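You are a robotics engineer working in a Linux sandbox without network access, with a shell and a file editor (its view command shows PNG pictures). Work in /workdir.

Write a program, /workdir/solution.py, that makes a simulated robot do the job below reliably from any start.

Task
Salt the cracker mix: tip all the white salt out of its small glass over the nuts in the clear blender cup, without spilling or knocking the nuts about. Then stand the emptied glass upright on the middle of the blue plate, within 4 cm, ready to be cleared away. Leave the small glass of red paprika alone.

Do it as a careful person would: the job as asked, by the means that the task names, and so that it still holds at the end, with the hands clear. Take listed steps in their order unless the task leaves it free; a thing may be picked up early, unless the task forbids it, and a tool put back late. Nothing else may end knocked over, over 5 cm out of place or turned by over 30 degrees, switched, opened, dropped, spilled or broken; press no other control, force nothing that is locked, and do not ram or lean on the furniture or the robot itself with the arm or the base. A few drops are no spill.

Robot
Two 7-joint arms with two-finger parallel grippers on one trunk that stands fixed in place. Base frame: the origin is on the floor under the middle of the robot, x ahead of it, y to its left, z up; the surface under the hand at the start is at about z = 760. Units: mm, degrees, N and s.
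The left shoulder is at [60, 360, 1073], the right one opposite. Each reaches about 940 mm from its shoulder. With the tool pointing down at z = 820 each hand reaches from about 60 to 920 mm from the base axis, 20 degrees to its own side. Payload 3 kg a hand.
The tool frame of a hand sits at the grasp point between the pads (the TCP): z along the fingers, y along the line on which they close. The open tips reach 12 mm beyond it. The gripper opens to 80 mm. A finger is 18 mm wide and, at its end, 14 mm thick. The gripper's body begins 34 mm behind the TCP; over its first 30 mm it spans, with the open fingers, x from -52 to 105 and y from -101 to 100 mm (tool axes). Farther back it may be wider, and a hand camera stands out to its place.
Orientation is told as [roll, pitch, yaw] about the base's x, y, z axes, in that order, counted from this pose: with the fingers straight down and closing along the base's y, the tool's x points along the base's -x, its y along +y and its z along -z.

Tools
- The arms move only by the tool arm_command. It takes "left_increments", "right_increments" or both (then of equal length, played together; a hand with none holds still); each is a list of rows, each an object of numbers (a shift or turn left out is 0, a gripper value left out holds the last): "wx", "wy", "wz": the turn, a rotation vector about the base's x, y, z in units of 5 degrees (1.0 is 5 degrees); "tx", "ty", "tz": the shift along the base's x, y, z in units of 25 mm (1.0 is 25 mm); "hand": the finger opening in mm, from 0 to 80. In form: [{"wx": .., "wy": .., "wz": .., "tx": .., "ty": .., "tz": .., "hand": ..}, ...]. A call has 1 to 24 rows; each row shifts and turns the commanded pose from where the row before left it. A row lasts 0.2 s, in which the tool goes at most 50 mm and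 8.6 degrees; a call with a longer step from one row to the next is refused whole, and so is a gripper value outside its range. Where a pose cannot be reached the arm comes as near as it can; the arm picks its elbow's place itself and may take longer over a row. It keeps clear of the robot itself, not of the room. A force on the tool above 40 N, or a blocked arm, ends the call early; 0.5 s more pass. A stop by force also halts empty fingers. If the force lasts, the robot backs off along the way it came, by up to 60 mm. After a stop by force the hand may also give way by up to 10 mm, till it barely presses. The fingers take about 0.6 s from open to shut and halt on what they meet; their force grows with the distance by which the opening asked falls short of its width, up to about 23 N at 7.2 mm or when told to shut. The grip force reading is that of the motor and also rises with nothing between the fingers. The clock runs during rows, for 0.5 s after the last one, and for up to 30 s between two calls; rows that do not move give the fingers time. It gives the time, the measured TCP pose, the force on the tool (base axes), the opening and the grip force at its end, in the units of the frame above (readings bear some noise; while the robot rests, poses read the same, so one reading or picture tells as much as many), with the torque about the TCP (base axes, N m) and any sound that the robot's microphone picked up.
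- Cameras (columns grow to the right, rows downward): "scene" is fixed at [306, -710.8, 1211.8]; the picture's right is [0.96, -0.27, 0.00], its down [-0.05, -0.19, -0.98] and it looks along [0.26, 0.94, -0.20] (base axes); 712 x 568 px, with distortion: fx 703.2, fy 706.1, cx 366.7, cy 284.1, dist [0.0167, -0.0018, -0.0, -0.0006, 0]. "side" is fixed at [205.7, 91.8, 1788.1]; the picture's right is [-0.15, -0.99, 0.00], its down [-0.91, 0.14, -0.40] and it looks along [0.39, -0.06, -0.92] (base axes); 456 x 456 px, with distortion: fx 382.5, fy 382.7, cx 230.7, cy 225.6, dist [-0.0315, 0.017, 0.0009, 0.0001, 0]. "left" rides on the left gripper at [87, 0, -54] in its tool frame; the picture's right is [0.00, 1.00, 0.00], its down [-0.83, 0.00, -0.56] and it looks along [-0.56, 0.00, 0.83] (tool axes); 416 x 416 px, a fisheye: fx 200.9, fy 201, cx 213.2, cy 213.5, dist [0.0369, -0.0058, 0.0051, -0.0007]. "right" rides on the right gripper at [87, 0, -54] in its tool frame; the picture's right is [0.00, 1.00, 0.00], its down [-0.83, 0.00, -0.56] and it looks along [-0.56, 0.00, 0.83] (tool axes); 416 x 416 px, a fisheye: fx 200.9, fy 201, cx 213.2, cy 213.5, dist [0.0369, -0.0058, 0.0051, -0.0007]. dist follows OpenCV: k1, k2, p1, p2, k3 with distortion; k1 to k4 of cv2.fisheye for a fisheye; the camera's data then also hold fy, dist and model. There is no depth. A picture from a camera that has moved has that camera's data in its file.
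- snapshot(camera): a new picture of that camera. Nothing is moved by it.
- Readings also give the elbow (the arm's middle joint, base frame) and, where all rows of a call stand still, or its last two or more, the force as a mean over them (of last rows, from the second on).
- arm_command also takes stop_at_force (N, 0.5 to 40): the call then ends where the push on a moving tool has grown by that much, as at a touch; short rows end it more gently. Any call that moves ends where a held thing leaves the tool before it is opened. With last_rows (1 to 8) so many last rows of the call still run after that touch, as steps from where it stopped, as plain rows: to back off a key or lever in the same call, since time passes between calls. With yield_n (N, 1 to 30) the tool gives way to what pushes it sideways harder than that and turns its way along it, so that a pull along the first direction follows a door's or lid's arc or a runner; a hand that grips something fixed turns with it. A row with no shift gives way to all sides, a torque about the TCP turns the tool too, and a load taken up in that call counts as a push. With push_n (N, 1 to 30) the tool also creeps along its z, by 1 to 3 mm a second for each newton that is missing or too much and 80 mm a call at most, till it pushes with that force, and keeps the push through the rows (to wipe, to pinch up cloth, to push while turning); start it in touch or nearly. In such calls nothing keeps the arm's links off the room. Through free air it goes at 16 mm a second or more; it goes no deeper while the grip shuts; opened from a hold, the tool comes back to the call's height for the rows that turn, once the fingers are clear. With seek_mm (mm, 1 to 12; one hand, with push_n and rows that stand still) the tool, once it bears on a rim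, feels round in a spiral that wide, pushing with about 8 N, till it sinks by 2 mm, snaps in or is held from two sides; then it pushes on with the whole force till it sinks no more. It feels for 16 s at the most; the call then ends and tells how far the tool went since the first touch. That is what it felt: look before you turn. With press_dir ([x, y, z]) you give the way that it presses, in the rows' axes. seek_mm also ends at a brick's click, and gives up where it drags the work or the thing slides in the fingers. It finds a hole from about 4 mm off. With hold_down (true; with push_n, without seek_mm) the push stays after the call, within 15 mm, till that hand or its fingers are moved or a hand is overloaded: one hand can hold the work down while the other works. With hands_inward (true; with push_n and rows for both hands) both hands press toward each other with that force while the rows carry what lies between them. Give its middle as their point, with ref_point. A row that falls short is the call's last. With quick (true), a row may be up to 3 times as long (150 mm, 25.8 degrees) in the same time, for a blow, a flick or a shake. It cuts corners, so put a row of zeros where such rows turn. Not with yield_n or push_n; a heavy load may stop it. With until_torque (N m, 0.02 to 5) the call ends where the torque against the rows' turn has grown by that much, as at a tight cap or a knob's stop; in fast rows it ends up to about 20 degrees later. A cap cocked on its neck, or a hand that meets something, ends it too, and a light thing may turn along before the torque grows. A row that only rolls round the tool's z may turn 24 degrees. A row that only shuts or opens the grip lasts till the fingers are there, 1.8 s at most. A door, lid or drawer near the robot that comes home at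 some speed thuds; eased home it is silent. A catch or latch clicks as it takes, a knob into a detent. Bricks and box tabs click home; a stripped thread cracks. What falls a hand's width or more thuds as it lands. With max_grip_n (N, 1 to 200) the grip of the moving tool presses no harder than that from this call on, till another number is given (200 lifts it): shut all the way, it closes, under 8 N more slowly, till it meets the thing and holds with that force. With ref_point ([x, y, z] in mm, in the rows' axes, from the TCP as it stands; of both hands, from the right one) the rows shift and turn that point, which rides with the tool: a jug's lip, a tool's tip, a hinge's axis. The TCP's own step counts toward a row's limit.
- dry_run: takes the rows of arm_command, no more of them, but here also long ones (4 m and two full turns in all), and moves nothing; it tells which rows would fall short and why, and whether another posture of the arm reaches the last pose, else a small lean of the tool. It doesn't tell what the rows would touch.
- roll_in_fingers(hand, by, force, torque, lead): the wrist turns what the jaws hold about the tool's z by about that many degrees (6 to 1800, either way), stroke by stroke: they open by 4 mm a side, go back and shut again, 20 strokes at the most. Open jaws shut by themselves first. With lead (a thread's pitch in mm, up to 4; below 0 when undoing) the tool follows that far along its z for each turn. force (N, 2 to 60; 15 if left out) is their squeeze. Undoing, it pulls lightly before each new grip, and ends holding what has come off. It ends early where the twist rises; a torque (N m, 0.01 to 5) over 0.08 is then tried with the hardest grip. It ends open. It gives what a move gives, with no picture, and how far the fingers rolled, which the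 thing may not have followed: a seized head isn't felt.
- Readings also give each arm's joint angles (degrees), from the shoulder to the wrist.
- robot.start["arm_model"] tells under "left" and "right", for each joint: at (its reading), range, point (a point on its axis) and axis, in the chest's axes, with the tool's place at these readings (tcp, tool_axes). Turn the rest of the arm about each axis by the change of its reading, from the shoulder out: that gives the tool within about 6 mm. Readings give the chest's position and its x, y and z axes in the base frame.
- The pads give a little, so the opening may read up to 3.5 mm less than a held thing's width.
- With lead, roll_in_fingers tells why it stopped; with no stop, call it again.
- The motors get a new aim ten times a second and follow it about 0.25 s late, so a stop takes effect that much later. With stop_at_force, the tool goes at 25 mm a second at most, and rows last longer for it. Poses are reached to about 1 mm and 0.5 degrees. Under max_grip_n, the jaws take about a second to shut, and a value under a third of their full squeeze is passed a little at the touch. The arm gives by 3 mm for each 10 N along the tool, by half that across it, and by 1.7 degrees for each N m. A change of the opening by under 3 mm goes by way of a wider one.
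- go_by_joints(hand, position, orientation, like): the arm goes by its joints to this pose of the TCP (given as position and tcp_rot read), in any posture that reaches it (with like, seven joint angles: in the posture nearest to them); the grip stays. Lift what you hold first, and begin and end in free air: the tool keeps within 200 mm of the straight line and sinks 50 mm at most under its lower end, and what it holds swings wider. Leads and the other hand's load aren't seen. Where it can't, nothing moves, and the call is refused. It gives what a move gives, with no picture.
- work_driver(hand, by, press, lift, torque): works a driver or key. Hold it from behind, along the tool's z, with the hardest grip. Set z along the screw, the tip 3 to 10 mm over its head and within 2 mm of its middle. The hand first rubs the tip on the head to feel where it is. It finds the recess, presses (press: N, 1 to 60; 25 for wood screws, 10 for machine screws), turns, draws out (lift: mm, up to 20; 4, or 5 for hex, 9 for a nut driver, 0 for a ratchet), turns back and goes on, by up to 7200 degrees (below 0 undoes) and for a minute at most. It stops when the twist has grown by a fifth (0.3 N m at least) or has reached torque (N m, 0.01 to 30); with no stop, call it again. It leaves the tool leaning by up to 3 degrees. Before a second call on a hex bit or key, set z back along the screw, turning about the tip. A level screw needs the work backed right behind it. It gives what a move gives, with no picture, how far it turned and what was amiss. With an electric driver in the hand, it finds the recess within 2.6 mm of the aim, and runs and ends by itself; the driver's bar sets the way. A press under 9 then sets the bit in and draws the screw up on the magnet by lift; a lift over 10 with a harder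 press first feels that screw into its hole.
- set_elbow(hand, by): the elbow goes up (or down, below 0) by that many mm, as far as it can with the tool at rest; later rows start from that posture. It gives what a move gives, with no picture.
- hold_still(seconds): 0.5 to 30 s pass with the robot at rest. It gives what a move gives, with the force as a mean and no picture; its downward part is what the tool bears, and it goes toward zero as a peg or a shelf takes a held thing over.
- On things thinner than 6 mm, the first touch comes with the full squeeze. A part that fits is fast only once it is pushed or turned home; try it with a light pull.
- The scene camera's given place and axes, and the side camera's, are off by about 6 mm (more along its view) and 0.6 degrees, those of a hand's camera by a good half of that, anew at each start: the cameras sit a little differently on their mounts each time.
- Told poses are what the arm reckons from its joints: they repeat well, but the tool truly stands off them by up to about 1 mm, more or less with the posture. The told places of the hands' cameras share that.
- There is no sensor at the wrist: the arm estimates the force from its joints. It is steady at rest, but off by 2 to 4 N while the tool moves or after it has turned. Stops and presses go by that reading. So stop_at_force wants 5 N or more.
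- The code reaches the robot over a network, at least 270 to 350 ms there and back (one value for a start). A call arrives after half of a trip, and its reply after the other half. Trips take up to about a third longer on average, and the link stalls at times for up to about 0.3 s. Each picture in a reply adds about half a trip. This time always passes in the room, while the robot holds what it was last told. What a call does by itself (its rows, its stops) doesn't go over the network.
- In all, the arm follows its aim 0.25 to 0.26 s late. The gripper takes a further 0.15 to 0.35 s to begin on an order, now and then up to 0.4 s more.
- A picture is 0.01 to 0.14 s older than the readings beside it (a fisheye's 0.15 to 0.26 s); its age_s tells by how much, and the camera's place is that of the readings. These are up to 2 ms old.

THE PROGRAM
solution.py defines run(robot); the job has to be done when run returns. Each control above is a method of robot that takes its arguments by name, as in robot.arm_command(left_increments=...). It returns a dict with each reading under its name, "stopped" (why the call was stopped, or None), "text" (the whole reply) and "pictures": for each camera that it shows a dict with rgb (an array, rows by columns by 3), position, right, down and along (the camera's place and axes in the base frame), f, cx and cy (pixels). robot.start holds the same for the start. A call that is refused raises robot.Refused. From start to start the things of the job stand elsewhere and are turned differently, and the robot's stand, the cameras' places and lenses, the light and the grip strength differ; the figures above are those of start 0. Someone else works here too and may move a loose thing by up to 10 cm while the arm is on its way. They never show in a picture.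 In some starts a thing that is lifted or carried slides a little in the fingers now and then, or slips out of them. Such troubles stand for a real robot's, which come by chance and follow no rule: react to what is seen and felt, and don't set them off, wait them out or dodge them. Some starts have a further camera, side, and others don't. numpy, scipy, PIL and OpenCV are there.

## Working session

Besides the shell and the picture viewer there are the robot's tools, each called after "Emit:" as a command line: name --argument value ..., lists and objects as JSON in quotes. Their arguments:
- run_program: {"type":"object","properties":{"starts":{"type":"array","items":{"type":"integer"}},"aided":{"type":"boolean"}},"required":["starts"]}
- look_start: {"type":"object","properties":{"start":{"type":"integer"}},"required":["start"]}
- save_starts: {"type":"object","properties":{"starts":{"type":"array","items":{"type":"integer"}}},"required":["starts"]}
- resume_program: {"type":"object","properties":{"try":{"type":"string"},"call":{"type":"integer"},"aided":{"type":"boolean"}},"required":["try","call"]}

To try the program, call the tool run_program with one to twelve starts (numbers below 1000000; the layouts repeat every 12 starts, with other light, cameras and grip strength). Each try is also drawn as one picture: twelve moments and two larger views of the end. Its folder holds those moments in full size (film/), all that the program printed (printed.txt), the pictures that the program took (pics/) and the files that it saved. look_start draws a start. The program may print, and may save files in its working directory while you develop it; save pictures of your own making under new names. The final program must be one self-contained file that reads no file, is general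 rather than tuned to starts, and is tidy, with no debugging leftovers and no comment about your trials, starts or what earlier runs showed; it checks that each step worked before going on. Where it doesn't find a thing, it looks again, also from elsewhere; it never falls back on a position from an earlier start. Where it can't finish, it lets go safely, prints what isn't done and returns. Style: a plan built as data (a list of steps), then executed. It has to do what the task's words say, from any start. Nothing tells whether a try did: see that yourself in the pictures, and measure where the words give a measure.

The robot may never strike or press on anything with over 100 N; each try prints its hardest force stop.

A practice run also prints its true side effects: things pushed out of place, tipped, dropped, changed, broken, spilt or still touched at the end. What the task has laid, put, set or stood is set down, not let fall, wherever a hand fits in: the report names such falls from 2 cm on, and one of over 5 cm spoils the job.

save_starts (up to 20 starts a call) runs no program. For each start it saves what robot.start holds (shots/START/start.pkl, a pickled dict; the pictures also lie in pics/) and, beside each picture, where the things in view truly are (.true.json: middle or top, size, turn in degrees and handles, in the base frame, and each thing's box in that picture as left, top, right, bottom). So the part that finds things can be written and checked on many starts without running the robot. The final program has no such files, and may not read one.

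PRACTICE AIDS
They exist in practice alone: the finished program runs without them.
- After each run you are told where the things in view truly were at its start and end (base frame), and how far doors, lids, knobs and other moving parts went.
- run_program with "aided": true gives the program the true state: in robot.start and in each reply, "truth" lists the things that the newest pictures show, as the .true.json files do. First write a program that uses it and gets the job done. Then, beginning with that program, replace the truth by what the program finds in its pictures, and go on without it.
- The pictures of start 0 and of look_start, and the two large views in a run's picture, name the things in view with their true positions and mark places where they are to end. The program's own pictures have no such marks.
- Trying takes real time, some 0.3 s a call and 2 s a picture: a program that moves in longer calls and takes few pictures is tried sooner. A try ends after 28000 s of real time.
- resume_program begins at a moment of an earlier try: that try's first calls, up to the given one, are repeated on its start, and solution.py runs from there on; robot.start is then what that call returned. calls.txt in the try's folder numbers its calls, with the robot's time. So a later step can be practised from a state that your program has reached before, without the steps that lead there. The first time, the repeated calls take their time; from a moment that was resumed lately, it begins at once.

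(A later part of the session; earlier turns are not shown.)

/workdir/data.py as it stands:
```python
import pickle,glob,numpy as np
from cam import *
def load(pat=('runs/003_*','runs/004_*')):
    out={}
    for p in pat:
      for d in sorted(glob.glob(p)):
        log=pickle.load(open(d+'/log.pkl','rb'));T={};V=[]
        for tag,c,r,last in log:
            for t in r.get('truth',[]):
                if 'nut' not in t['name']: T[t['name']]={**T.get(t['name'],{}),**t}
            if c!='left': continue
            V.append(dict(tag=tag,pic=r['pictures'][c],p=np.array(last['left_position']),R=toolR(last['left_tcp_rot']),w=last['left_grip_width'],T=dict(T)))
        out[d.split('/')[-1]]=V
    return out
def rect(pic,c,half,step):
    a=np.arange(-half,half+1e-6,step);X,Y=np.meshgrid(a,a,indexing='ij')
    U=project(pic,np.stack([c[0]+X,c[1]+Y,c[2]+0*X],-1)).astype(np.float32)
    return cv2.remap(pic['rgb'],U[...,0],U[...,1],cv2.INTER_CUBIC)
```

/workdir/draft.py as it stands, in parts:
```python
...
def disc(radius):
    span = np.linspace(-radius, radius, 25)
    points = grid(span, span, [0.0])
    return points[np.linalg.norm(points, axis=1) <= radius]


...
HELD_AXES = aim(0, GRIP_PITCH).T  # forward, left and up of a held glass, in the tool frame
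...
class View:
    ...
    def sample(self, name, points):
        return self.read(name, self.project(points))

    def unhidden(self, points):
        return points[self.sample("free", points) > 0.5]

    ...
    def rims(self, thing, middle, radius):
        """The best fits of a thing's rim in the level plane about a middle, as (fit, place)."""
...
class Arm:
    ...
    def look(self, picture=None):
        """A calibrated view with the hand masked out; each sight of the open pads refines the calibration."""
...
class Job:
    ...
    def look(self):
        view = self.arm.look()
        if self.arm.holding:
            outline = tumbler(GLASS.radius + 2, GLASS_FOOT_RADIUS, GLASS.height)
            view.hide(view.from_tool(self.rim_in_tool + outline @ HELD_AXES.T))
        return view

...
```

Emit:
run_program --starts '[48,50,51,52,54,58,64,66]'

```text
start 48: the program ran to its end; ended at 64 s after 29 calls; force stops 0; side effects: none; picture: runs/006_start48/film.png
truly, at the start (base frame, mm): salt glass middle [731.0, 79.0, 816.0], turned -10.0 degrees; blender cup middle [748.0, -49.0, 838.0], turned -90.0 degrees; side plate top [448.0, 185.0, 766.0], turned 20.0 degrees; side plate middle [448.0, 185.0, 770.0], turned 20.0 degrees; macadamia nut middle [720.0, -71.0, 861.0], turned 117.0 degrees; macadamia nut middle [718.0, -47.0, 867.0], turned 6.0 degrees; macadamia nut middle [738.0, -82.0, 862.0], turned 95.0 degrees; macadamia nut middle [754.0, -86.0, 871.0], turned 177.0 degrees; macadamia nut middle [732.0, -61.0, 859.0], turned 166.0 degrees; macadamia nut middle [724.0, -31.0, 865.0], turned 160.0 degrees; macadamia nut middle [752.0, -66.0, 862.0], turned 25.0 degrees; macadamia nut middle [774.0, -81.0, 870.0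], turned 39.0 degrees; macadamia nut middle [741.0, -44.0, 860.0], turned 30.0 degrees; macadamia nut middle [772.0, -60.0, 868.0], turned -2.0 degrees; macadamia nut middle [736.0, -17.0, 861.0], turned 24.0 degrees; macadamia nut middle [771.0, -43.0, 868.0], turned -2.0 degrees
truly, at the end (base frame, mm): salt glass middle [454.0, 182.0, 794.0], turned -16.0 degrees; blender cup middle [748.0, -49.0, 838.0], turned -90.0 degrees; side plate top [448.0, 185.0, 766.0], turned 20.0 degrees; side plate middle [448.0, 185.0, 770.0], turned 20.0 degrees; blender beater middle [660.0, 370.0, 788.0], turned to -0.0 degrees (shut 0.0, open 360.0); black blender lid middle [660.0, 370.0, 783.0], turned -70.0 degrees; macadamia nut middle [724.0, -30.0, 865.0], turned 160.0 degrees; macadamia nut middle [736.0, -18.0, 861.0], turned 24.0 degrees; macadamia nut middle [718.0, -47.0, 866.0], turned 6.0 degrees; macadamia nut middle [742.0, -27.0, 853.0], turned 9.0 degrees; macadamia nut middle [753.0, -14.0, 864.0], turned 174.0 degrees; macadamia nut middle [741.0, -44.0, 860.0], turned 29.0 degrees; macadamia nut middle [720.0, -71.0, 860.0], turned 117.0 degrees; macadamia nut middle [732.0, -62.0, 859.0], turned 166.0 degrees; macadamia nut middle [758.0, -33.0, 860.0], turned 38.0 degrees; macadamia nut middle [772.0, -19.0, 861.0], turned -33.0 degrees
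truly, parts that move: blender beater turns from 0 (shut) to 360 (open) degrees: -0 at the start, -0 to -0 on the way, -0 at the end
Done: the salt is on the nuts, and its glass stands on the middle of the plate.

start 50: the program ran to its end; ended at 67 s after 29 calls; force stops 0; side effects: none; picture: runs/006_start50/film.png
truly, at the start (base frame, mm): salt glass middle [881.0, 53.0, 816.0], turned 34.0 degrees; blender cup middle [798.0, -49.0, 838.0], turned -90.0 degrees; side plate top [477.0, 379.0, 766.0], turned 82.0 degrees; macadamia nut middle [768.0, -47.0, 867.0], turned 6.0 degrees; macadamia nut middle [770.0, -71.0, 861.0], turned 117.0 degrees; macadamia nut middle [774.0, -31.0, 865.0], turned 160.0 degrees; macadamia nut middle [788.0, -82.0, 862.0], turned 95.0 degrees; macadamia nut middle [782.0, -61.0, 859.0], turned 166.0 degrees; macadamia nut middle [804.0, -86.0, 871.0], turned 177.0 degrees; macadamia nut middle [791.0, -44.0, 860.0], turned 30.0 degrees; macadamia nut middle [802.0, -66.0, 862.0], turned 25.0 degrees; macadamia nut middle [786.0, -18.0, 861.0], turned 24.0 degrees; macadamia nut middle [824.0, -81.0, 870.0], turned 39.0 degrees; macadamia nut middle [792.0, -27.0, 854.0], turned 9.0 degrees; macadamia nut middle [822.0, -60.0, 868.0], turned -2.0 degrees; macadamia nut middle [803.0, -14.0, 864.0], turned 174.0 degrees
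truly, at the end (base frame, mm): salt glass middle [482.0, 379.0, 794.0], turned 60.0 degrees; blender cup middle [798.0, -49.0, 838.0], turned -90.0 degrees; side plate top [477.0, 379.0, 766.0], turned 82.0 degrees; side plate middle [477.0, 379.0, 770.0], turned 82.0 degrees; blender beater middle [710.0, 370.0, 788.0], turned to -0.0 degrees (shut 0.0, open 360.0); black blender lid middle [710.0, 370.0, 783.0], turned -70.0 degrees; wooden spatula middle [670.0, 640.0, 766.0], turned -82.0 degrees; pulse button middle [817.0, 483.0, 804.0], slid to -0.0 (shut 0.0, open 3.0); blender switch middle [809.0, 527.0, 804.0], turned to 0.0 degrees (shut 0.0, open 60.0); macadamia nut middle [768.0, -47.0, 866.0], turned 6.0 degrees; macadamia nut middle [770.0, -71.0, 860.0], turned 117.0 degrees; macadamia nut middle [774.0, -31.0, 865.0], turned 160.0 degrees; macadamia nut middle [788.0, -82.0, 862.0], turned 95.0 degrees; macadamia nut middle [782.0, -62.0, 859.0], turned 166.0 degrees; macadamia nut middle [804.0, -86.0, 871.0], turned 177.0 degrees; macadamia nut middle [791.0, -44.0, 860.0], turned 30.0 degrees
truly, parts that move: blender beater turns from 0 (shut) to 360 (open) degrees: -0 at the start, -0 to -0 on the way, -0 at the end; blender switch turns from 0 (shut) to 60 (open) degrees: 0 at the start, 0 to 0 on the way, 0 at the end; pulse button slides from 0 (shut) to 3 (open) mm: -0 at the start, -0 to -0 on the way, -0 at the end
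Done: the salt is on the nuts, and its glass stands on the middle of the plate.

start 51: the program ran to its end; ended at 66 s after 29 calls; force stops 0; side effects: none; picture: runs/006_start51/film.png
truly, at the start (base frame, mm): salt glass middle [823.0, -56.0, 816.0], turned -26.0 degrees; blender cup middle [798.0, -149.0, 838.0], turned -90.0 degrees; side plate top [443.0, 107.0, 766.0], turned -157.0 degrees; macadamia nut middle [768.0, -147.0, 867.0], turned 6.0 degrees; macadamia nut middle [770.0, -171.0, 861.0], turned 117.0 degrees; macadamia nut middle [788.0, -182.0, 862.0], turned 95.0 degrees; macadamia nut middle [804.0, -186.0, 871.0], turned 177.0 degrees; macadamia nut middle [774.0, -131.0, 865.0], turned 160.0 degrees; macadamia nut middle [782.0, -161.0, 859.0], turned 166.0 degrees; macadamia nut middle [802.0, -166.0, 862.0], turned 25.0 degrees; macadamia nut middle [791.0, -144.0, 860.0], turned 30.0 degrees; macadamia nut middle [824.0, -181.0, 870.0], turned 39.0 degrees; macadamia nut middle [786.0, -118.0, 861.0], turned 24.0 degrees; macadamia nut middle [822.0, -160.0, 868.0], turned -2.0 degrees; macadamia nut middle [813.0, -183.0, 855.0], turned 1.0 degrees; macadamia nut middle [821.0, -143.0, 868.0], turned -2.0 degrees
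truly, at the end (base frame, mm): salt glass middle [447.0, 110.0, 794.0], turned -22.0 degrees; blender cup middle [798.0, -149.0, 838.0], turned -90.0 degrees; side plate top [443.0, 107.0, 766.0], turned -157.0 degrees; side plate middle [443.0, 107.0, 770.0], turned -157.0 degrees; blender beater middle [710.0, 270.0, 788.0], turned to -0.0 degrees (shut 0.0, open 360.0); black blender lid middle [710.0, 270.0, 783.0], turned -70.0 degrees; macadamia nut middle [768.0, -147.0, 866.0], turned 6.0 degrees; macadamia nut middle [770.0, -171.0, 860.0], turned 117.0 degrees; macadamia nut middle [788.0, -182.0, 862.0], turned 95.0 degrees; macadamia nut middle [804.0, -186.0, 871.0], turned 177.0 degrees; macadamia nut middle [774.0, -130.0, 865.0], turned 160.0 degrees; macadamia nut middle [782.0, -162.0, 859.0], turned 166.0 degrees; macadamia nut middle [803.0, -166.0, 862.0], turned 26.0 degrees; macadamia nut middle [791.0, -144.0, 860.0], turned 30.0 degrees; macadamia nut middle [823.0, -181.0, 870.0], turned 41.0 degrees; macadamia nut middle [786.0, -118.0, 861.0], turned 24.0 degrees
truly, parts that move: blender beater turns from 0 (shut) to 360 (open) degrees: -0 at the start, -0 to -0 on the way, -0 at the end
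Done: the salt is on the nuts, and its glass stands on the middle of the plate.

start 52: the program ran to its end; ended at 65 s after 29 calls; force stops 0; side effects: none; picture: runs/006_start52/film.png
truly, at the start (base frame, mm): salt glass middle [878.0, -9.0, 816.0], turned -146.0 degrees; blender cup middle [848.0, -99.0, 838.0], turned -90.0 degrees; side plate top [502.0, -38.0, 766.0], turned 175.0 degrees
truly, at the end (base frame, mm): salt glass middle [505.0, -40.0, 794.0], turned -164.0 degrees; blender cup middle [848.0, -99.0, 838.0], turned -90.0 degrees; side plate top [502.0, -38.0, 766.0], turned 175.0 degrees; side plate middle [502.0, -38.0, 770.0], turned 175.0 degrees; macadamia nut middle [818.0, -97.0, 866.0], turned 6.0 degrees; macadamia nut middle [824.0, -80.0, 865.0], turned 160.0 degrees; macadamia nut middle [820.0, -121.0, 860.0], turned 117.0 degrees; macadamia nut middle [836.0, -67.0, 861.0], turned 24.0 degrees; macadamia nut middle [832.0, -111.0, 859.0], turned 166.0 degrees; macadamia nut middle [842.0, -77.0, 854.0], turned 9.0 degrees; macadamia nut middle [841.0, -94.0, 860.0], turned 29.0 degrees; macadamia nut middle [838.0, -131.0, 862.0], turned 95.0 degrees; macadamia nut middle [853.0, -64.0, 864.0], turned 174.0 degrees; macadamia nut middle [858.0, -82.0, 860.0], turned 39.0 degrees; macadamia nut middle [853.0, -116.0, 862.0], turned 26.0 degrees; macadamia nut middle [860.0, -69.0, 850.0], turned -136.0 degrees
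Done: the salt is on the nuts, and its glass stands on the middle of the plate.

start 54: the program ran to its end; ended at 202 s after 101 calls; force stops 0; side effects: none; picture: runs/006_start54/film.png
truly, at the start (base frame, mm): salt glass middle [891.0, 40.0, 816.0], turned 109.0 degrees; blender cup middle [848.0, -99.0, 838.0], turned -90.0 degrees; side plate top [545.0, -51.0, 766.0], turned 111.0 degrees; side plate middle [545.0, -51.0, 770.0], turned 111.0 degrees
truly, at the end (base frame, mm): salt glass middle [546.0, -53.0, 794.0], turned 74.0 degrees; blender cup middle [848.0, -99.0, 838.0], turned -90.0 degrees; side plate top [545.0, -51.0, 766.0], turned 111.0 degrees; side plate middle [545.0, -51.0, 770.0], turned 111.0 degrees; macadamia nut middle [818.0, -97.0, 866.0], turned 6.0 degrees; macadamia nut middle [824.0, -80.0, 865.0], turned 161.0 degrees; macadamia nut middle [820.0, -121.0, 860.0], turned 117.0 degrees; macadamia nut middle [836.0, -68.0, 860.0], turned 24.0 degrees; macadamia nut middle [832.0, -112.0, 859.0], turned 165.0 degrees; macadamia nut middle [842.0, -78.0, 853.0], turned 10.0 degrees; macadamia nut middle [841.0, -94.0, 860.0], turned 30.0 degrees; macadamia nut middle [838.0, -132.0, 862.0], turned 99.0 degrees; macadamia nut middle [853.0, -64.0, 864.0], turned 174.0 degrees; macadamia nut middle [858.0, -83.0, 860.0], turned 38.0 degrees; macadamia nut middle [853.0, -117.0, 862.0], turned 30.0 degrees; macadamia nut middle [859.0, -97.0, 857.0], turned 50.0 degrees
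Setback at 'let go and withdraw': the blue plate is not where it was
Setback at 'let go and withdraw': the blue plate is not where it was
Setback at 'let go and withdraw': the blue plate is not where it was
Setback at 'lower the hand beside the glass': the salt glass has moved
Done: the salt is on the nuts, and its glass stands on the middle of the plate.

start 58: the program ran to its end; ended at 65 s after 29 calls; force stops 0; side effects: none; picture: runs/006_start58/film.png
truly, at the start (base frame, mm): salt glass middle [730.0, -2.0, 816.0], turned 128.0 degrees; blender cup middle [798.0, -149.0, 838.0], turned -90.0 degrees; side plate top [480.0, 180.0, 766.0], turned -95.0 degrees; side plate middle [480.0, 180.0, 770.0], turned -95.0 degrees
truly, at the end (base frame, mm): salt glass middle [482.0, 181.0, 794.0], turned 128.0 degrees; blender cup middle [798.0, -149.0, 838.0], turned -90.0 degrees; side plate top [480.0, 180.0, 766.0], turned -95.0 degrees; side plate middle [480.0, 180.0, 770.0], turned -95.0 degrees; blender beater middle [710.0, 270.0, 788.0], turned to -0.0 degrees (shut 0.0, open 360.0); black blender lid middle [710.0, 270.0, 783.0], turned -70.0 degrees; pulse button middle [817.0, 383.0, 804.0], slid to -0.0 (shut 0.0, open 3.0); wooden spatula middle [670.0, 540.0, 766.0], turned -82.0 degrees; blender switch middle [809.0, 427.0, 804.0], turned to 0.0 degrees (shut 0.0, open 60.0); macadamia nut middle [786.0, -118.0, 860.0], turned 24.0 degrees; macadamia nut middle [774.0, -130.0, 865.0], turned 161.0 degrees
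truly, parts that move: blender beater turns from 0 (shut) to 360 (open) degrees: -0 at the start, -0 to -0 on the way, -0 at the end; pulse button slides from 0 (shut) to 3 (open) mm: -0 at the start, -0 to -0 on the way, -0 at the end; blender switch turns from 0 (shut) to 60 (open) degrees: 0 at the start, 0 to 0 on the way, 0 at the end
Done: the salt is on the nuts, and its glass stands on the middle of the plate.

start 64: the program ran to its end; ended at 63 s after 29 calls; force stops 0; side effects: none; picture: runs/006_start64/film.png
truly, at the start (base frame, mm): salt glass middle [878.0, -9.0, 816.0], turned -146.0 degrees; blender cup middle [848.0, -99.0, 838.0], turned -90.0 degrees; side plate top [502.0, -38.0, 766.0], turned 175.0 degrees
truly, at the end (base frame, mm): salt glass middle [503.0, -38.0, 794.0], turned -164.0 degrees; blender cup middle [848.0, -99.0, 838.0], turned -90.0 degrees; side plate top [502.0, -38.0, 766.0], turned 175.0 degrees; side plate middle [502.0, -38.0, 770.0], turned 175.0 degrees; macadamia nut middle [818.0, -97.0, 866.0], turned 6.0 degrees; macadamia nut middle [824.0, -80.0, 865.0], turned 161.0 degrees; macadamia nut middle [820.0, -121.0, 860.0], turned 117.0 degrees; macadamia nut middle [836.0, -68.0, 860.0], turned 24.0 degrees; macadamia nut middle [832.0, -112.0, 859.0], turned 165.0 degrees; macadamia nut middle [842.0, -78.0, 853.0], turned 10.0 degrees; macadamia nut middle [841.0, -94.0, 860.0], turned 29.0 degrees; macadamia nut middle [838.0, -132.0, 862.0], turned 99.0 degrees; macadamia nut middle [853.0, -64.0, 864.0], turned 174.0 degrees; macadamia nut middle [858.0, -83.0, 860.0], turned 39.0 degrees; macadamia nut middle [853.0, -117.0, 862.0], turned 30.0 degrees; macadamia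 nut middle [860.0, -69.0, 850.0], turned -136.0 degrees
Done: the salt is on the nuts, and its glass stands on the middle of the plate.

start 66: the program ran to its end; ended at 62 s after 29 calls; force stops 0; side effects: none; picture: runs/006_start66/film.png
truly, at the start (base frame, mm): salt glass middle [891.0, 40.0, 816.0], turned 109.0 degrees; blender cup middle [848.0, -99.0, 838.0], turned -90.0 degrees; side plate top [545.0, -51.0, 766.0], turned 111.0 degrees; blender beater middle [760.0, 320.0, 788.0], turned to -0.0 degrees (shut 0.0, open 360.0)
truly, at the end (base frame, mm): salt glass middle [546.0, -50.0, 794.0], turned 86.0 degrees; blender cup middle [848.0, -99.0, 838.0], turned -90.0 degrees; side plate top [545.0, -51.0, 766.0], turned 111.0 degrees; side plate middle [545.0, -51.0, 770.0], turned 111.0 degrees; macadamia nut middle [818.0, -97.0, 866.0], turned 6.0 degrees; macadamia nut middle [824.0, -80.0, 865.0], turned 160.0 degrees; macadamia nut middle [820.0, -121.0, 860.0], turned 117.0 degrees; macadamia nut middle [836.0, -67.0, 861.0], turned 24.0 degrees; macadamia nut middle [832.0, -111.0, 859.0], turned 166.0 degrees; macadamia nut middle [842.0, -77.0, 854.0], turned 9.0 degrees; macadamia nut middle [841.0, -94.0, 860.0], turned 30.0 degrees; macadamia nut middle [838.0, -131.0, 862.0], turned 95.0 degrees; macadamia nut middle [853.0, -64.0, 864.0], turned 174.0 degrees; macadamia nut middle [858.0, -82.0, 860.0], turned 38.0 degrees; macadamia nut middle [853.0, -116.0, 862.0], turned 26.0 degrees; macadamia nut middle [860.0, -69.0, 850.0], turned -136.0 degrees
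truly, parts that move: blender beater turns from 0 (shut) to 360 (open) degrees: -0 at the start, -0 to -0 on the way, -0 at the end
Done: the salt is on the nuts, and its glass stands on the middle of the plate.
```

```bash
cd /workdir && grep -H NOTE runs/006*/dbg.txt | cut -c1-200; cut -c1-190 runs/006_start54/dbg.txt; for s in 52 64 66; do grep -E "tilt|tip|upright" runs/006_start$s/dbg.txt | cut -c1-130; done; cat logm.py; cat off.py
```

```text
find the blender cup and the salt glass ok  t 3.4 [742.7, 70.2, 1039.5] q [46, 26, -28, 100, 61, 33, 107] w 80.0  {'blue ': [542, -45, 780], 'blend': [852, -102, 888], 'salt ': [890, 39, 844
hover over the glass             ok  t 11.0 [878.4, 56.1, 935.3] q [23, 57, -10, 64, 99, 37, 70] w 58.1  {'blue ': [542, -45, 780], 'blend': [850, -102, 888], 'salt ': [890, 41, 844]}
lower the hand beside the glass  ok  t 17.3 [868.4, 69.8, 837.4] q [21, 66, -7, 62, 106, 39, 60] w 58.1  {'blue ': [542, -45, 780], 'blend': [850, -102, 888], 'salt ': [891, 41, 844]}
put the fingers round the glass  ok  t 20.8 [890.5, 42.5, 830.5] q [22, 76, -10, 46, 102, 36, 70] w 58.1  {'blue ': [542, -45, 780], 'blend': [850, -102, 888], 'salt ': [890, 43, 844]}
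grip the glass                   ok  t 24.7 [890.9, 42.7, 830.5] q [22, 76, -9, 46, 102, 36, 69] w 39.4  {'blue ': [542, -45, 780], 'blend': [850, -102, 888]}
lift the glass                   ok  t 27.7 [881.7, 54.5, 955.0] q [24, 57, -12, 64, 98, 38, 73] w 40.6  {'blue ': [542, -45, 780], 'blend': [850, -102, 888]}
find the blender cup             ok  t 27.7 [881.7, 54.5, 955.0] q [24, 57, -12, 64, 98, 38, 73] w 40.6  {'blue ': [542, -45, 780], 'blend': [850, -102, 888]}
carry the glass to the cup       ok  t 29.7 [777.3, -26.2, 964.9] q [34, 42, -7, 83, 122, 21, 53] w 40.6  {'blue ': [542, -45, 780], 'blend': [850, -101, 888]}
tilt the glass over the cup      ok  t 34.0 [868.3, -85.6, 940.9] q [38, 75, -22, 38, 73, 25, 50] w 40.2  {'blue ': [542, -45, 780], 'blend': [850, -100, 888]}
tip the salt out                 ok  t 44.0 [853.9, -100.4, 929.4] q [35, 73, -6, 40, 88, 14, -67] w 40.2  {'blue ': [542, -45, 780], 'blend': [850, -100, 888]}
turn the glass upright           ok  t 51.1 [778.4, -23.4, 964.2] q [33, 42, -5, 83, 123, 20, 52] w 39.8  {'blue ': [542, -45, 780], 'blend': [850, -100, 888]}
have the elbow up                ok  t 51.1 [778.4, -23.4, 964.2] q [33, 42, -5, 83, 123, 20, 52] w 39.8  {'blue ': [542, -45, 780], 'blend': [850, -100, 888]}
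find the blue plate              ok  t 51.1 [778.4, -23.4, 964.2] q [33, 42, -5, 83, 123, 20, 52] w 39.8  {'blue ': [542, -45, 780], 'blend': [850, -100, 888]}
carry the glass over the plate   ok  t 55.2 [542.9, -45.1, 860.4] q [36, 29, -4, 122, 119, 50, 29] w 39.8  {'blend': [850, -100, 888], 'blue ': [545, -50, 780]}
set the glass down               ok  t 60.9 [545.6, -51.5, 816.1] q [36, 36, -3, 118, 122, 51, 25] w 39.8 stopped in row 10  {'blend': [850, -100, 888], 'blue ': [545, -50, 780]}
let go and withdraw              BAD t 64.4 [543.8, -41.3, 916.5] q [35, 21, -3, 124, 115, 46, 35] w 67.9  {'blend': [850, -100, 888]}
get clear                        ok  t 66.5 [541.5, -31.5, 964.0] q [34, 14, -3, 127, 110, 45, 40] w 67.9  {'blend': [850, -100, 888]}
find the blender cup and the salt glass ok  t 69.4 [678.1, -64.6, 1039.8] q [28, 39, -1, 69, 30, 73, 84] w 67.9  {'blend': [850, -100, 888], 'salt ': [550, -55, 822]}
hover over the glass             ok  t 74.4 [544.1, -35.2, 912.7] q [17, 22, 16, 125, 119, 40, 28] w 57.7  {'blend': [859, -118, 888], 'salt ': [549, -53, 822]}
lower the hand beside the glass  ok  t 80.7 [539.6, -17.4, 816.0] q [16, 34, 14, 123, 122, 45, 17] w 57.7  {'blend': [859, -118, 888], 'salt ': [550, -51, 822]}
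put the fingers round the glass  ok  t 83.9 [550.3, -50.6, 807.4] q [19, 38, 15, 116, 123, 42, 18] w 57.7  {'blend': [859, -118, 888], 'salt ': [549, -53, 822]}
grip the glass                   ok  t 87.1 [550.4, -50.6, 807.6] q [19, 38, 15, 116, 123, 42, 18] w 38.6  {'blend': [859, -118, 888]}
lift the glass                   ok  t 90.1 [546.1, -35.4, 955.4] q [16, 16, 18, 126, 115, 38, 35] w 39.8  {'blend': [859, -118, 888]}
have the elbow up                ok  t 90.1 [546.1, -35.4, 955.4] q [16, 16, 18, 126, 115, 38, 35] w 39.8  {'blend': [859, -118, 888]}
find the blue plate              ok  t 93.1 [565.7, -132.8, 1039.8] q [28, 27, 13, 90, 21, 59, 94] w 39.8  {'blend': [859, -118, 888], 'blue ': [542, -50, 780]}
carry the glass over the plate   ok  t 97.4 [541.9, -48.8, 863.3] q [1, 34, 34, 120, 112, 34, 22] w 39.8  {'blend': [859, -118, 888], 'blue ': [545, -50, 780]}
set the glass down               ok  t 102.5 [544.6, -48.2, 823.2] q [2, 40, 32, 117, 114, 35, 16] w 39.8 stopped in row 7 ( {'blend': [859, -118, 888], 'blue ': [545, -50, 780]}
let go and withdraw              BAD t 106.0 [542.7, -37.8, 922.5] q [-2, 25, 36, 124, 109, 35, 29] w 67.5  {'blend': [859, -118, 888]}
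get clear                        ok  t 108.1 [541.0, -29.0, 966.0] q [-4, 18, 37, 126, 106, 36, 36] w 67.5  {'blend': [859, -118, 888]}
find the blender cup and the salt glass ok  t 110.8 [649.5, -112.2, 1039.7] q [40, 38, -9, 72, 31, 69, 92] w 67.5  {'blend': [859, -118, 888], 'salt ': [548, -47, 822]}
hover over the glass             ok  t 115.8 [541.8, -27.6, 914.3] q [26, 20, 7, 127, 120, 42, 30] w 57.7  {'blend': [868, -113, 888], 'salt ': [548, -44, 822]}
lower the hand beside the glass  ok  t 122.0 [538.1, -8.3, 815.1] q [25, 32, 4, 124, 124, 50, 20] w 57.7  {'blend': [868, -113, 888], 'salt ': [548, -45, 822]}
put the fingers round the glass  ok  t 125.5 [547.2, -44.8, 807.7] q [27, 36, 5, 118, 126, 47, 20] w 57.7  {'blend': [868, -113, 888], 'salt ': [549, -44, 822]}
grip the glass                   ok  t 128.5 [547.5, -44.6, 808.4] q [28, 36, 5, 118, 126, 46, 20] w 38.6  {'blend': [868, -113, 888]}
lift the glass                   ok  t 131.6 [544.2, -29.6, 954.5] q [26, 15, 7, 127, 116, 40, 36] w 39.8  {'blend': [868, -113, 888]}
have the elbow up                ok  t 131.6 [544.2, -29.6, 954.5] q [26, 15, 7, 127, 116, 40, 36] w 39.8  {'blend': [868, -113, 888]}
find the blue plate              ok  t 134.0 [602.7, -59.6, 1040.2] q [34, 22, -2, 96, 30, 58, 92] w 39.8  {'blend': [868, -113, 888], 'blue ': [542, -50, 780]}
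carry the glass over the plate   ok  t 138.0 [542.2, -50.1, 864.8] q [19, 30, 15, 121, 116, 43, 26] w 39.8  {'blend': [868, -113, 888], 'blue ': [545, -50, 780]}
set the glass down               ok  t 142.4 [545.2, -49.9, 827.9] q [19, 35, 14, 118, 118, 44, 22] w 39.8 stopped in row 3 ( {'blend': [868, -113, 888], 'blue ': [545, -50, 780]}
let go and withdraw              BAD t 145.8 [543.8, -39.9, 927.7] q [17, 21, 16, 124, 112, 41, 33] w 67.9  {'blend': [868, -113, 888]}
get clear                        ok  t 147.7 [541.6, -30.4, 964.7] q [16, 15, 16, 127, 108, 42, 38] w 67.9  {'blend': [868, -113, 888]}
find the blender cup and the salt glass ok  t 150.5 [677.5, -62.6, 1039.9] q [28, 39, -1, 69, 30, 73, 84] w 67.9  {'blend': [868, -113, 888], 'salt ': [551, -60, 844]}
hover over the glass             ok  t 155.3 [545.0, -40.7, 935.6] q [18, 19, 16, 125, 117, 38, 32] w 57.7  {'blend': [852, -98, 888], 'salt ': [540, -48, 844]}
lower the hand beside the glass  BAD t 162.0 [530.8, -12.1, 837.2] q [17, 30, 14, 126, 121, 45, 19] w 57.7  {'blend': [852, -98, 888], 'salt ': [540, -83, 822]}
get clear                        ok  t 165.5 [527.7, -2.2, 965.9] q [15, 10, 16, 132, 113, 42, 36] w 57.7  {'blend': [852, -98, 888], 'salt ': [540, -83, 822]}
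find the blender cup and the salt glass ok  t 165.5 [527.7, -2.2, 965.9] q [15, 10, 16, 132, 113, 42, 36] w 57.7  {'blend': [852, -98, 888], 'salt ': [540, -83, 822]}
hover over the glass             ok  t 168.1 [535.3, -61.9, 912.5] q [19, 23, 17, 123, 117, 39, 30] w 57.7  {'blend': [852, -128, 888], 'salt ': [540, -83, 822]}
lower the hand beside the glass  ok  t 174.3 [531.8, -48.4, 816.1] q [19, 35, 15, 120, 122, 43, 18] w 57.7  {'blend': [852, -128, 888], 'salt ': [540, -82, 822]}
put the fingers round the glass  ok  t 177.6 [539.7, -79.3, 808.1] q [21, 39, 16, 114, 122, 41, 19] w 57.7  {'blend': [852, -128, 888], 'salt ': [540, -83, 822]}
grip the glass                   ok  t 180.7 [539.8, -80.1, 808.5] q [21, 39, 16, 114, 123, 41, 19] w 38.6  {'blend': [852, -128, 888]}
lift the glass                   ok  t 183.8 [537.0, -65.5, 954.7] q [18, 18, 19, 123, 114, 37, 36] w 38.6  {'blend': [852, -128, 888]}
have the elbow up                ok  t 183.8 [537.0, -65.5, 954.7] q [18, 18, 19, 123, 114, 37, 36] w 38.6  {'blend': [852, -128, 888]}
find the blue plate              ok  t 186.7 [565.5, -133.6, 1040.4] q [30, 26, 11, 90, 23, 59, 94] w 38.6  {'blend': [852, -128, 888], 'blue ': [542, -52, 780]}
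carry the glass over the plate   ok  t 190.8 [541.8, -49.5, 858.1] q [2, 35, 32, 119, 112, 35, 22] w 38.6  {'blend': [852, -128, 888], 'blue ': [545, -50, 780]}
set the glass down               ok  t 197.6 [545.1, -48.0, 808.4] q [4, 42, 30, 116, 114, 36, 16] w 38.6 stopped in row 16  {'blend': [852, -128, 888], 'blue ': [545, -50, 780]}
let go and withdraw              ok  t 201.1 [543.2, -37.9, 908.4] q [0, 26, 34, 123, 109, 36, 29] w 67.5  {'blend': [852, -128, 888], 'blue ': [545, -52, 780], 'salt ': [545, -51, 822]}
tilt the glass over the cup      ok  t 32.5 [870.4, -80.9, 939.0] q [37, 74, -21, 38, 71, 25, 50] w 38.5  {'blue ': [500, -40, 780
tip the salt out                 ok  t 42.6 [858.8, -102.5, 932.8] q [35, 76, -8, 36, 86, 15, -62] w 38.5  {'blue ': [500, -40, 78
turn the glass upright           ok  t 49.5 [779.3, -24.6, 965.0] q [32, 42, -4, 83, 122, 19, 52] w 38.5  {'blue ': [500, -40, 780
tilt the glass over the cup      ok  t 31.6 [870.2, -80.9, 939.4] q [37, 74, -21, 38, 71, 25, 50] w 39.1  {'blue ': [500, -35, 780
tip the salt out                 ok  t 41.4 [857.9, -102.2, 932.1] q [35, 75, -6, 37, 84, 14, -62] w 39.1  {'blue ': [500, -35, 78
turn the glass upright           ok  t 48.2 [776.6, -24.1, 964.9] q [32, 42, -4, 83, 122, 19, 51] w 39.1  {'blue ': [500, -35, 780
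tilt the glass over the cup      ok  t 31.3 [871.7, -76.5, 940.4] q [37, 74, -22, 39, 73, 26, 49] w 39.1  {'blue ': [548, -50, 780
tip the salt out                 ok  t 41.1 [856.3, -99.8, 934.6] q [35, 73, -8, 40, 88, 15, -64] w 39.1  {'blue ': [548, -50, 780
turn the glass upright           ok  t 47.9 [777.5, -22.9, 965.2] q [33, 42, -5, 83, 122, 20, 52] w 39.1  {'blue ': [548, -50, 780
import pickle, cv2, numpy as np, sys
log=pickle.load(open(sys.argv[1]+'/log.pkl','rb'));cam=sys.argv[2];cols=int(sys.argv[3])
ims=[]
for tag,c,r,*_ in log:
    if c!=cam: continue
    im=r['pictures'][c]['rgb'][:,:,::-1].copy()
    cv2.putText(im,tag,(5,25),0,0.7,(0,255,255),2);ims.append(im)
while len(ims)%cols: ims.append(np.zeros_like(ims[0]))
cv2.imwrite('v/z.png',np.vstack([np.hstack(ims[i:i+cols]) for i in range(0,len(ims),cols)]))
# offline check of the vision on logged pictures
import sys,time,pickle,numpy as np
from data import load
import draft as S
from scipy.spatial.transform import Rotation as Rot
np.set_printoptions(precision=1,suppress=True,linewidth=220)
class Fake:
    start=None
    def snapshot(s,camera): return {'pictures':{'left':s.pic}}
def views(V):
    F=Fake();job=S.Job(F);job.rim_at_grip=S.HELD_AXES@[2,0,14];job.width_at_grip=38.9
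    for v in V:
        job.arm.reading={'left_position':v['p'],'left_tcp_rot':Rot.from_matrix(v['R']@S.TOOL_AT_ZERO).as_euler('xyz',degrees=True),'left_grip_width':v['w']}
        F.pic=v['pic']
        yield job,v,job.look()
def truth(v):
    T=v['T'];o={}
    if 'salt glass' in T:o[S.GLASS]=np.array(T['salt glass']['centre'])+[0,0,28]
    if 'blender cup' in T:o[S.CUP]=np.array(T['blender cup']['centre'])+[3,0,50]
    if 'side plate' in T and 'top' in T['side plate']:o[S.PLATE]=np.array(T['side plate']['top'])+[0,0,14]
    return o
if __name__=='__main__':
  D=load();E={}
  WHAT={'start':'P','survey':'CG','survey2':'CG','hover':'CG','low':'G','in':'G','near':'C','tilt':'C','plate':'P','above':'P','end':'PG'}
  TH={'G':S.GLASS,'C':S.CUP,'P':S.PLATE}
  for k,V in D.items():
    t0=time.time()
    for job,v,view in views(V):
        tag=v['tag'];tr=truth(v);job.emptied=tag=='end'
        for c in WHAT.get(tag,''):
            th=TH[c]
            if tag=='start': ok=job.spot(view,th,S.NEAR_TABLE,510)
            elif tag.startswith('survey'): ok=job.spot(view,th,S.FAR_TABLE+th.height*S.UP,340)
            else: ok=job.spot(view,th,tr[th],130,.03 if tag=='low' else .3)
            if th not in tr: print(k,tag,'no truth',job.places);continue
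            e=job.places[th]-tr[th] if ok else np.full(3,np.nan)
            f=S.direction(job.arm.heading) if tag!='start' else np.array([1,0,0.])
            e=np.array([e@f,e@np.cross([0,0,1],f),e[2]])
            E.setdefault((tag,c),[]).append(e)
            if not np.linalg.norm(e)<(12 if c=='P' else 6): print('BAD',k,tag,c,e)
        if tag in('near','back'): E.setdefault((tag,'salt'),[]).append([100*S.colourless_share(view,view.from_tool(job.rim_in_tool)-43*S.UP+S.disc(9))])
    print(k,S.MOUNT_ERRORS[np.argmax(job.arm.mount_scores)],'%.1fs'%(time.time()-t0))
  for k,e in E.items():
    e=np.array(e);print(k,'n',len(e),'miss',np.isnan(e[:,0]).sum(),'mean',np.nanmean(e,0),'std',np.nanstd(e,0),'min',np.nanmin(e,0),'max',np.nanmax(e,0))
```

```bash
cd /workdir && python3 - <<'E'
import pickle, cv2, numpy as np
log=pickle.load(open('runs/006_start54/log.pkl','rb'))
ims=[]
for i,(tag,c,r,rd) in enumerate(log):
    im=r['pictures'][c]['rgb'][:,:,::-1].copy()
    cv2.putText(im,f'{i} {tag[:22]}',(5,25),0,0.6,(0,255,255),2);ims.append(cv2.resize(im,(330,330)))
print(len(ims))
ims=ims[8:]
while len(ims)%6: ims.append(np.zeros_like(ims[0]))
cv2.imwrite('v/z.png',np.vstack([np.hstack(ims[i:i+6]) for i in range(0,len(ims),6)]))
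E
```

```text
33
```

View /workdir/v/z.png

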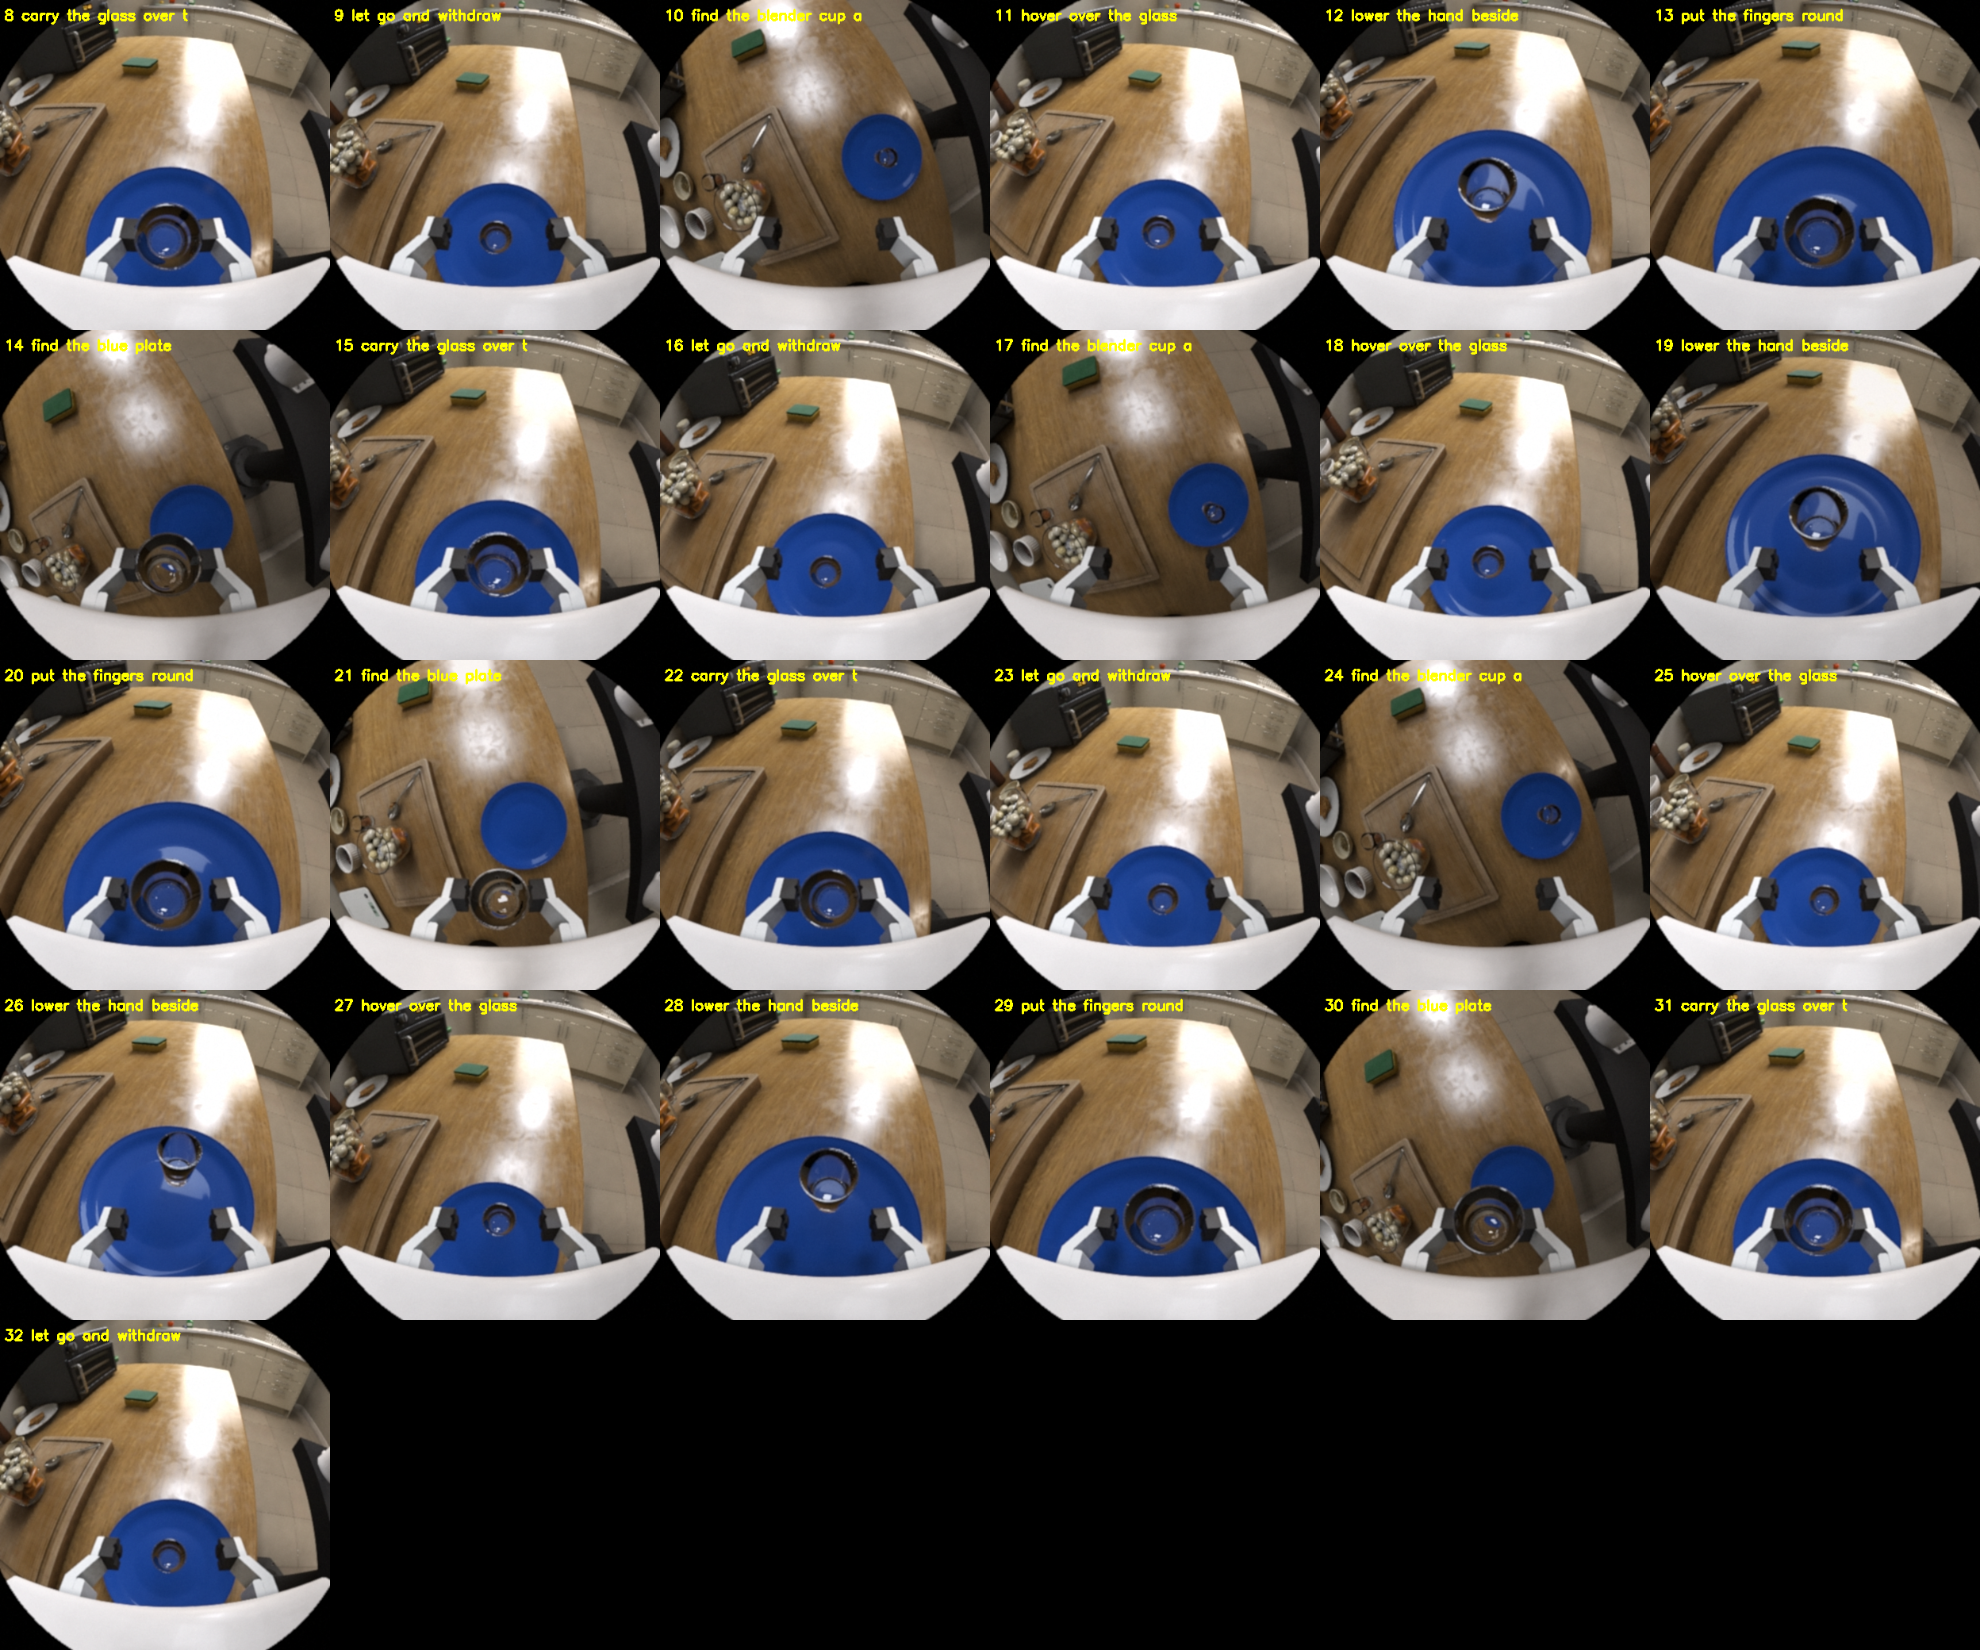

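```bash
cd /workdir && cat > replay.py <<'E'
import pickle,numpy as np,draft as S
np.set_printoptions(precision=2,suppress=True,linewidth=220)
class Fake:
    start=None
    def snapshot(s,camera): return {'pictures':{'left':s.pic}}
def views(d):
    log=pickle.load(open(d+'/log.pkl','rb'))
    F=Fake();job=S.Job(F);job.rim_at_grip=S.HELD_AXES@[1,0,14];job.width_at_grip=38.9
    for i,(tag,c,r,rd) in enumerate(log):
        job.arm.reading=rd;F.pic=r['pictures']['left']
        yield i,tag,job,job.look()
E
python3 - <<'E'
from replay import *
for i,tag,job,v in views('runs/006_start54'):
    if tag.startswith(('let go','carry the glass over')):
        P=np.array([545,-51,780.])
        R=v.rims(S.PLATE,P,130)
        print(i,tag,[(round(float(f),2),p[:2],round(np.mean(v.sample('blue',v.unhidden(p+S.disc(89)))>.25),2)) for f,p in R[:4]])
        ins=v.unhidden(P+S.disc(89));print('   ',len(ins),np.percentile(v.sample('blue',ins),[10,25,50,75]))
E
```

```text
8 carry the glass over the plate [(0.62, array([545., -56.]), np.float64(1.0))]
    112 [1.33 1.36 1.42 1.47]
9 let go and withdraw []
    187 [0.75 1.3  1.39 1.43]
15 carry the glass over the plate [(0.56, array([545. , -48.5]), np.float64(1.0))]
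    97 [1.36 1.39 1.45 1.48]
16 let go and withdraw []
    195 [1.12 1.31 1.39 1.42]
22 carry the glass over the plate [(0.56, array([545., -51.]), np.float64(1.0))]
    85 [1.36 1.39 1.45 1.49]
23 let go and withdraw []
    188 [0.96 1.31 1.4  1.43]
31 carry the glass over the plate [(0.56, array([545. , -48.5]), np.float64(1.0))]
    99 [1.36 1.4  1.44 1.48]
32 let go and withdraw [(0.41, array([550., -51.]), np.float64(0.94))]
    195 [0.7  1.29 1.38 1.42]
```

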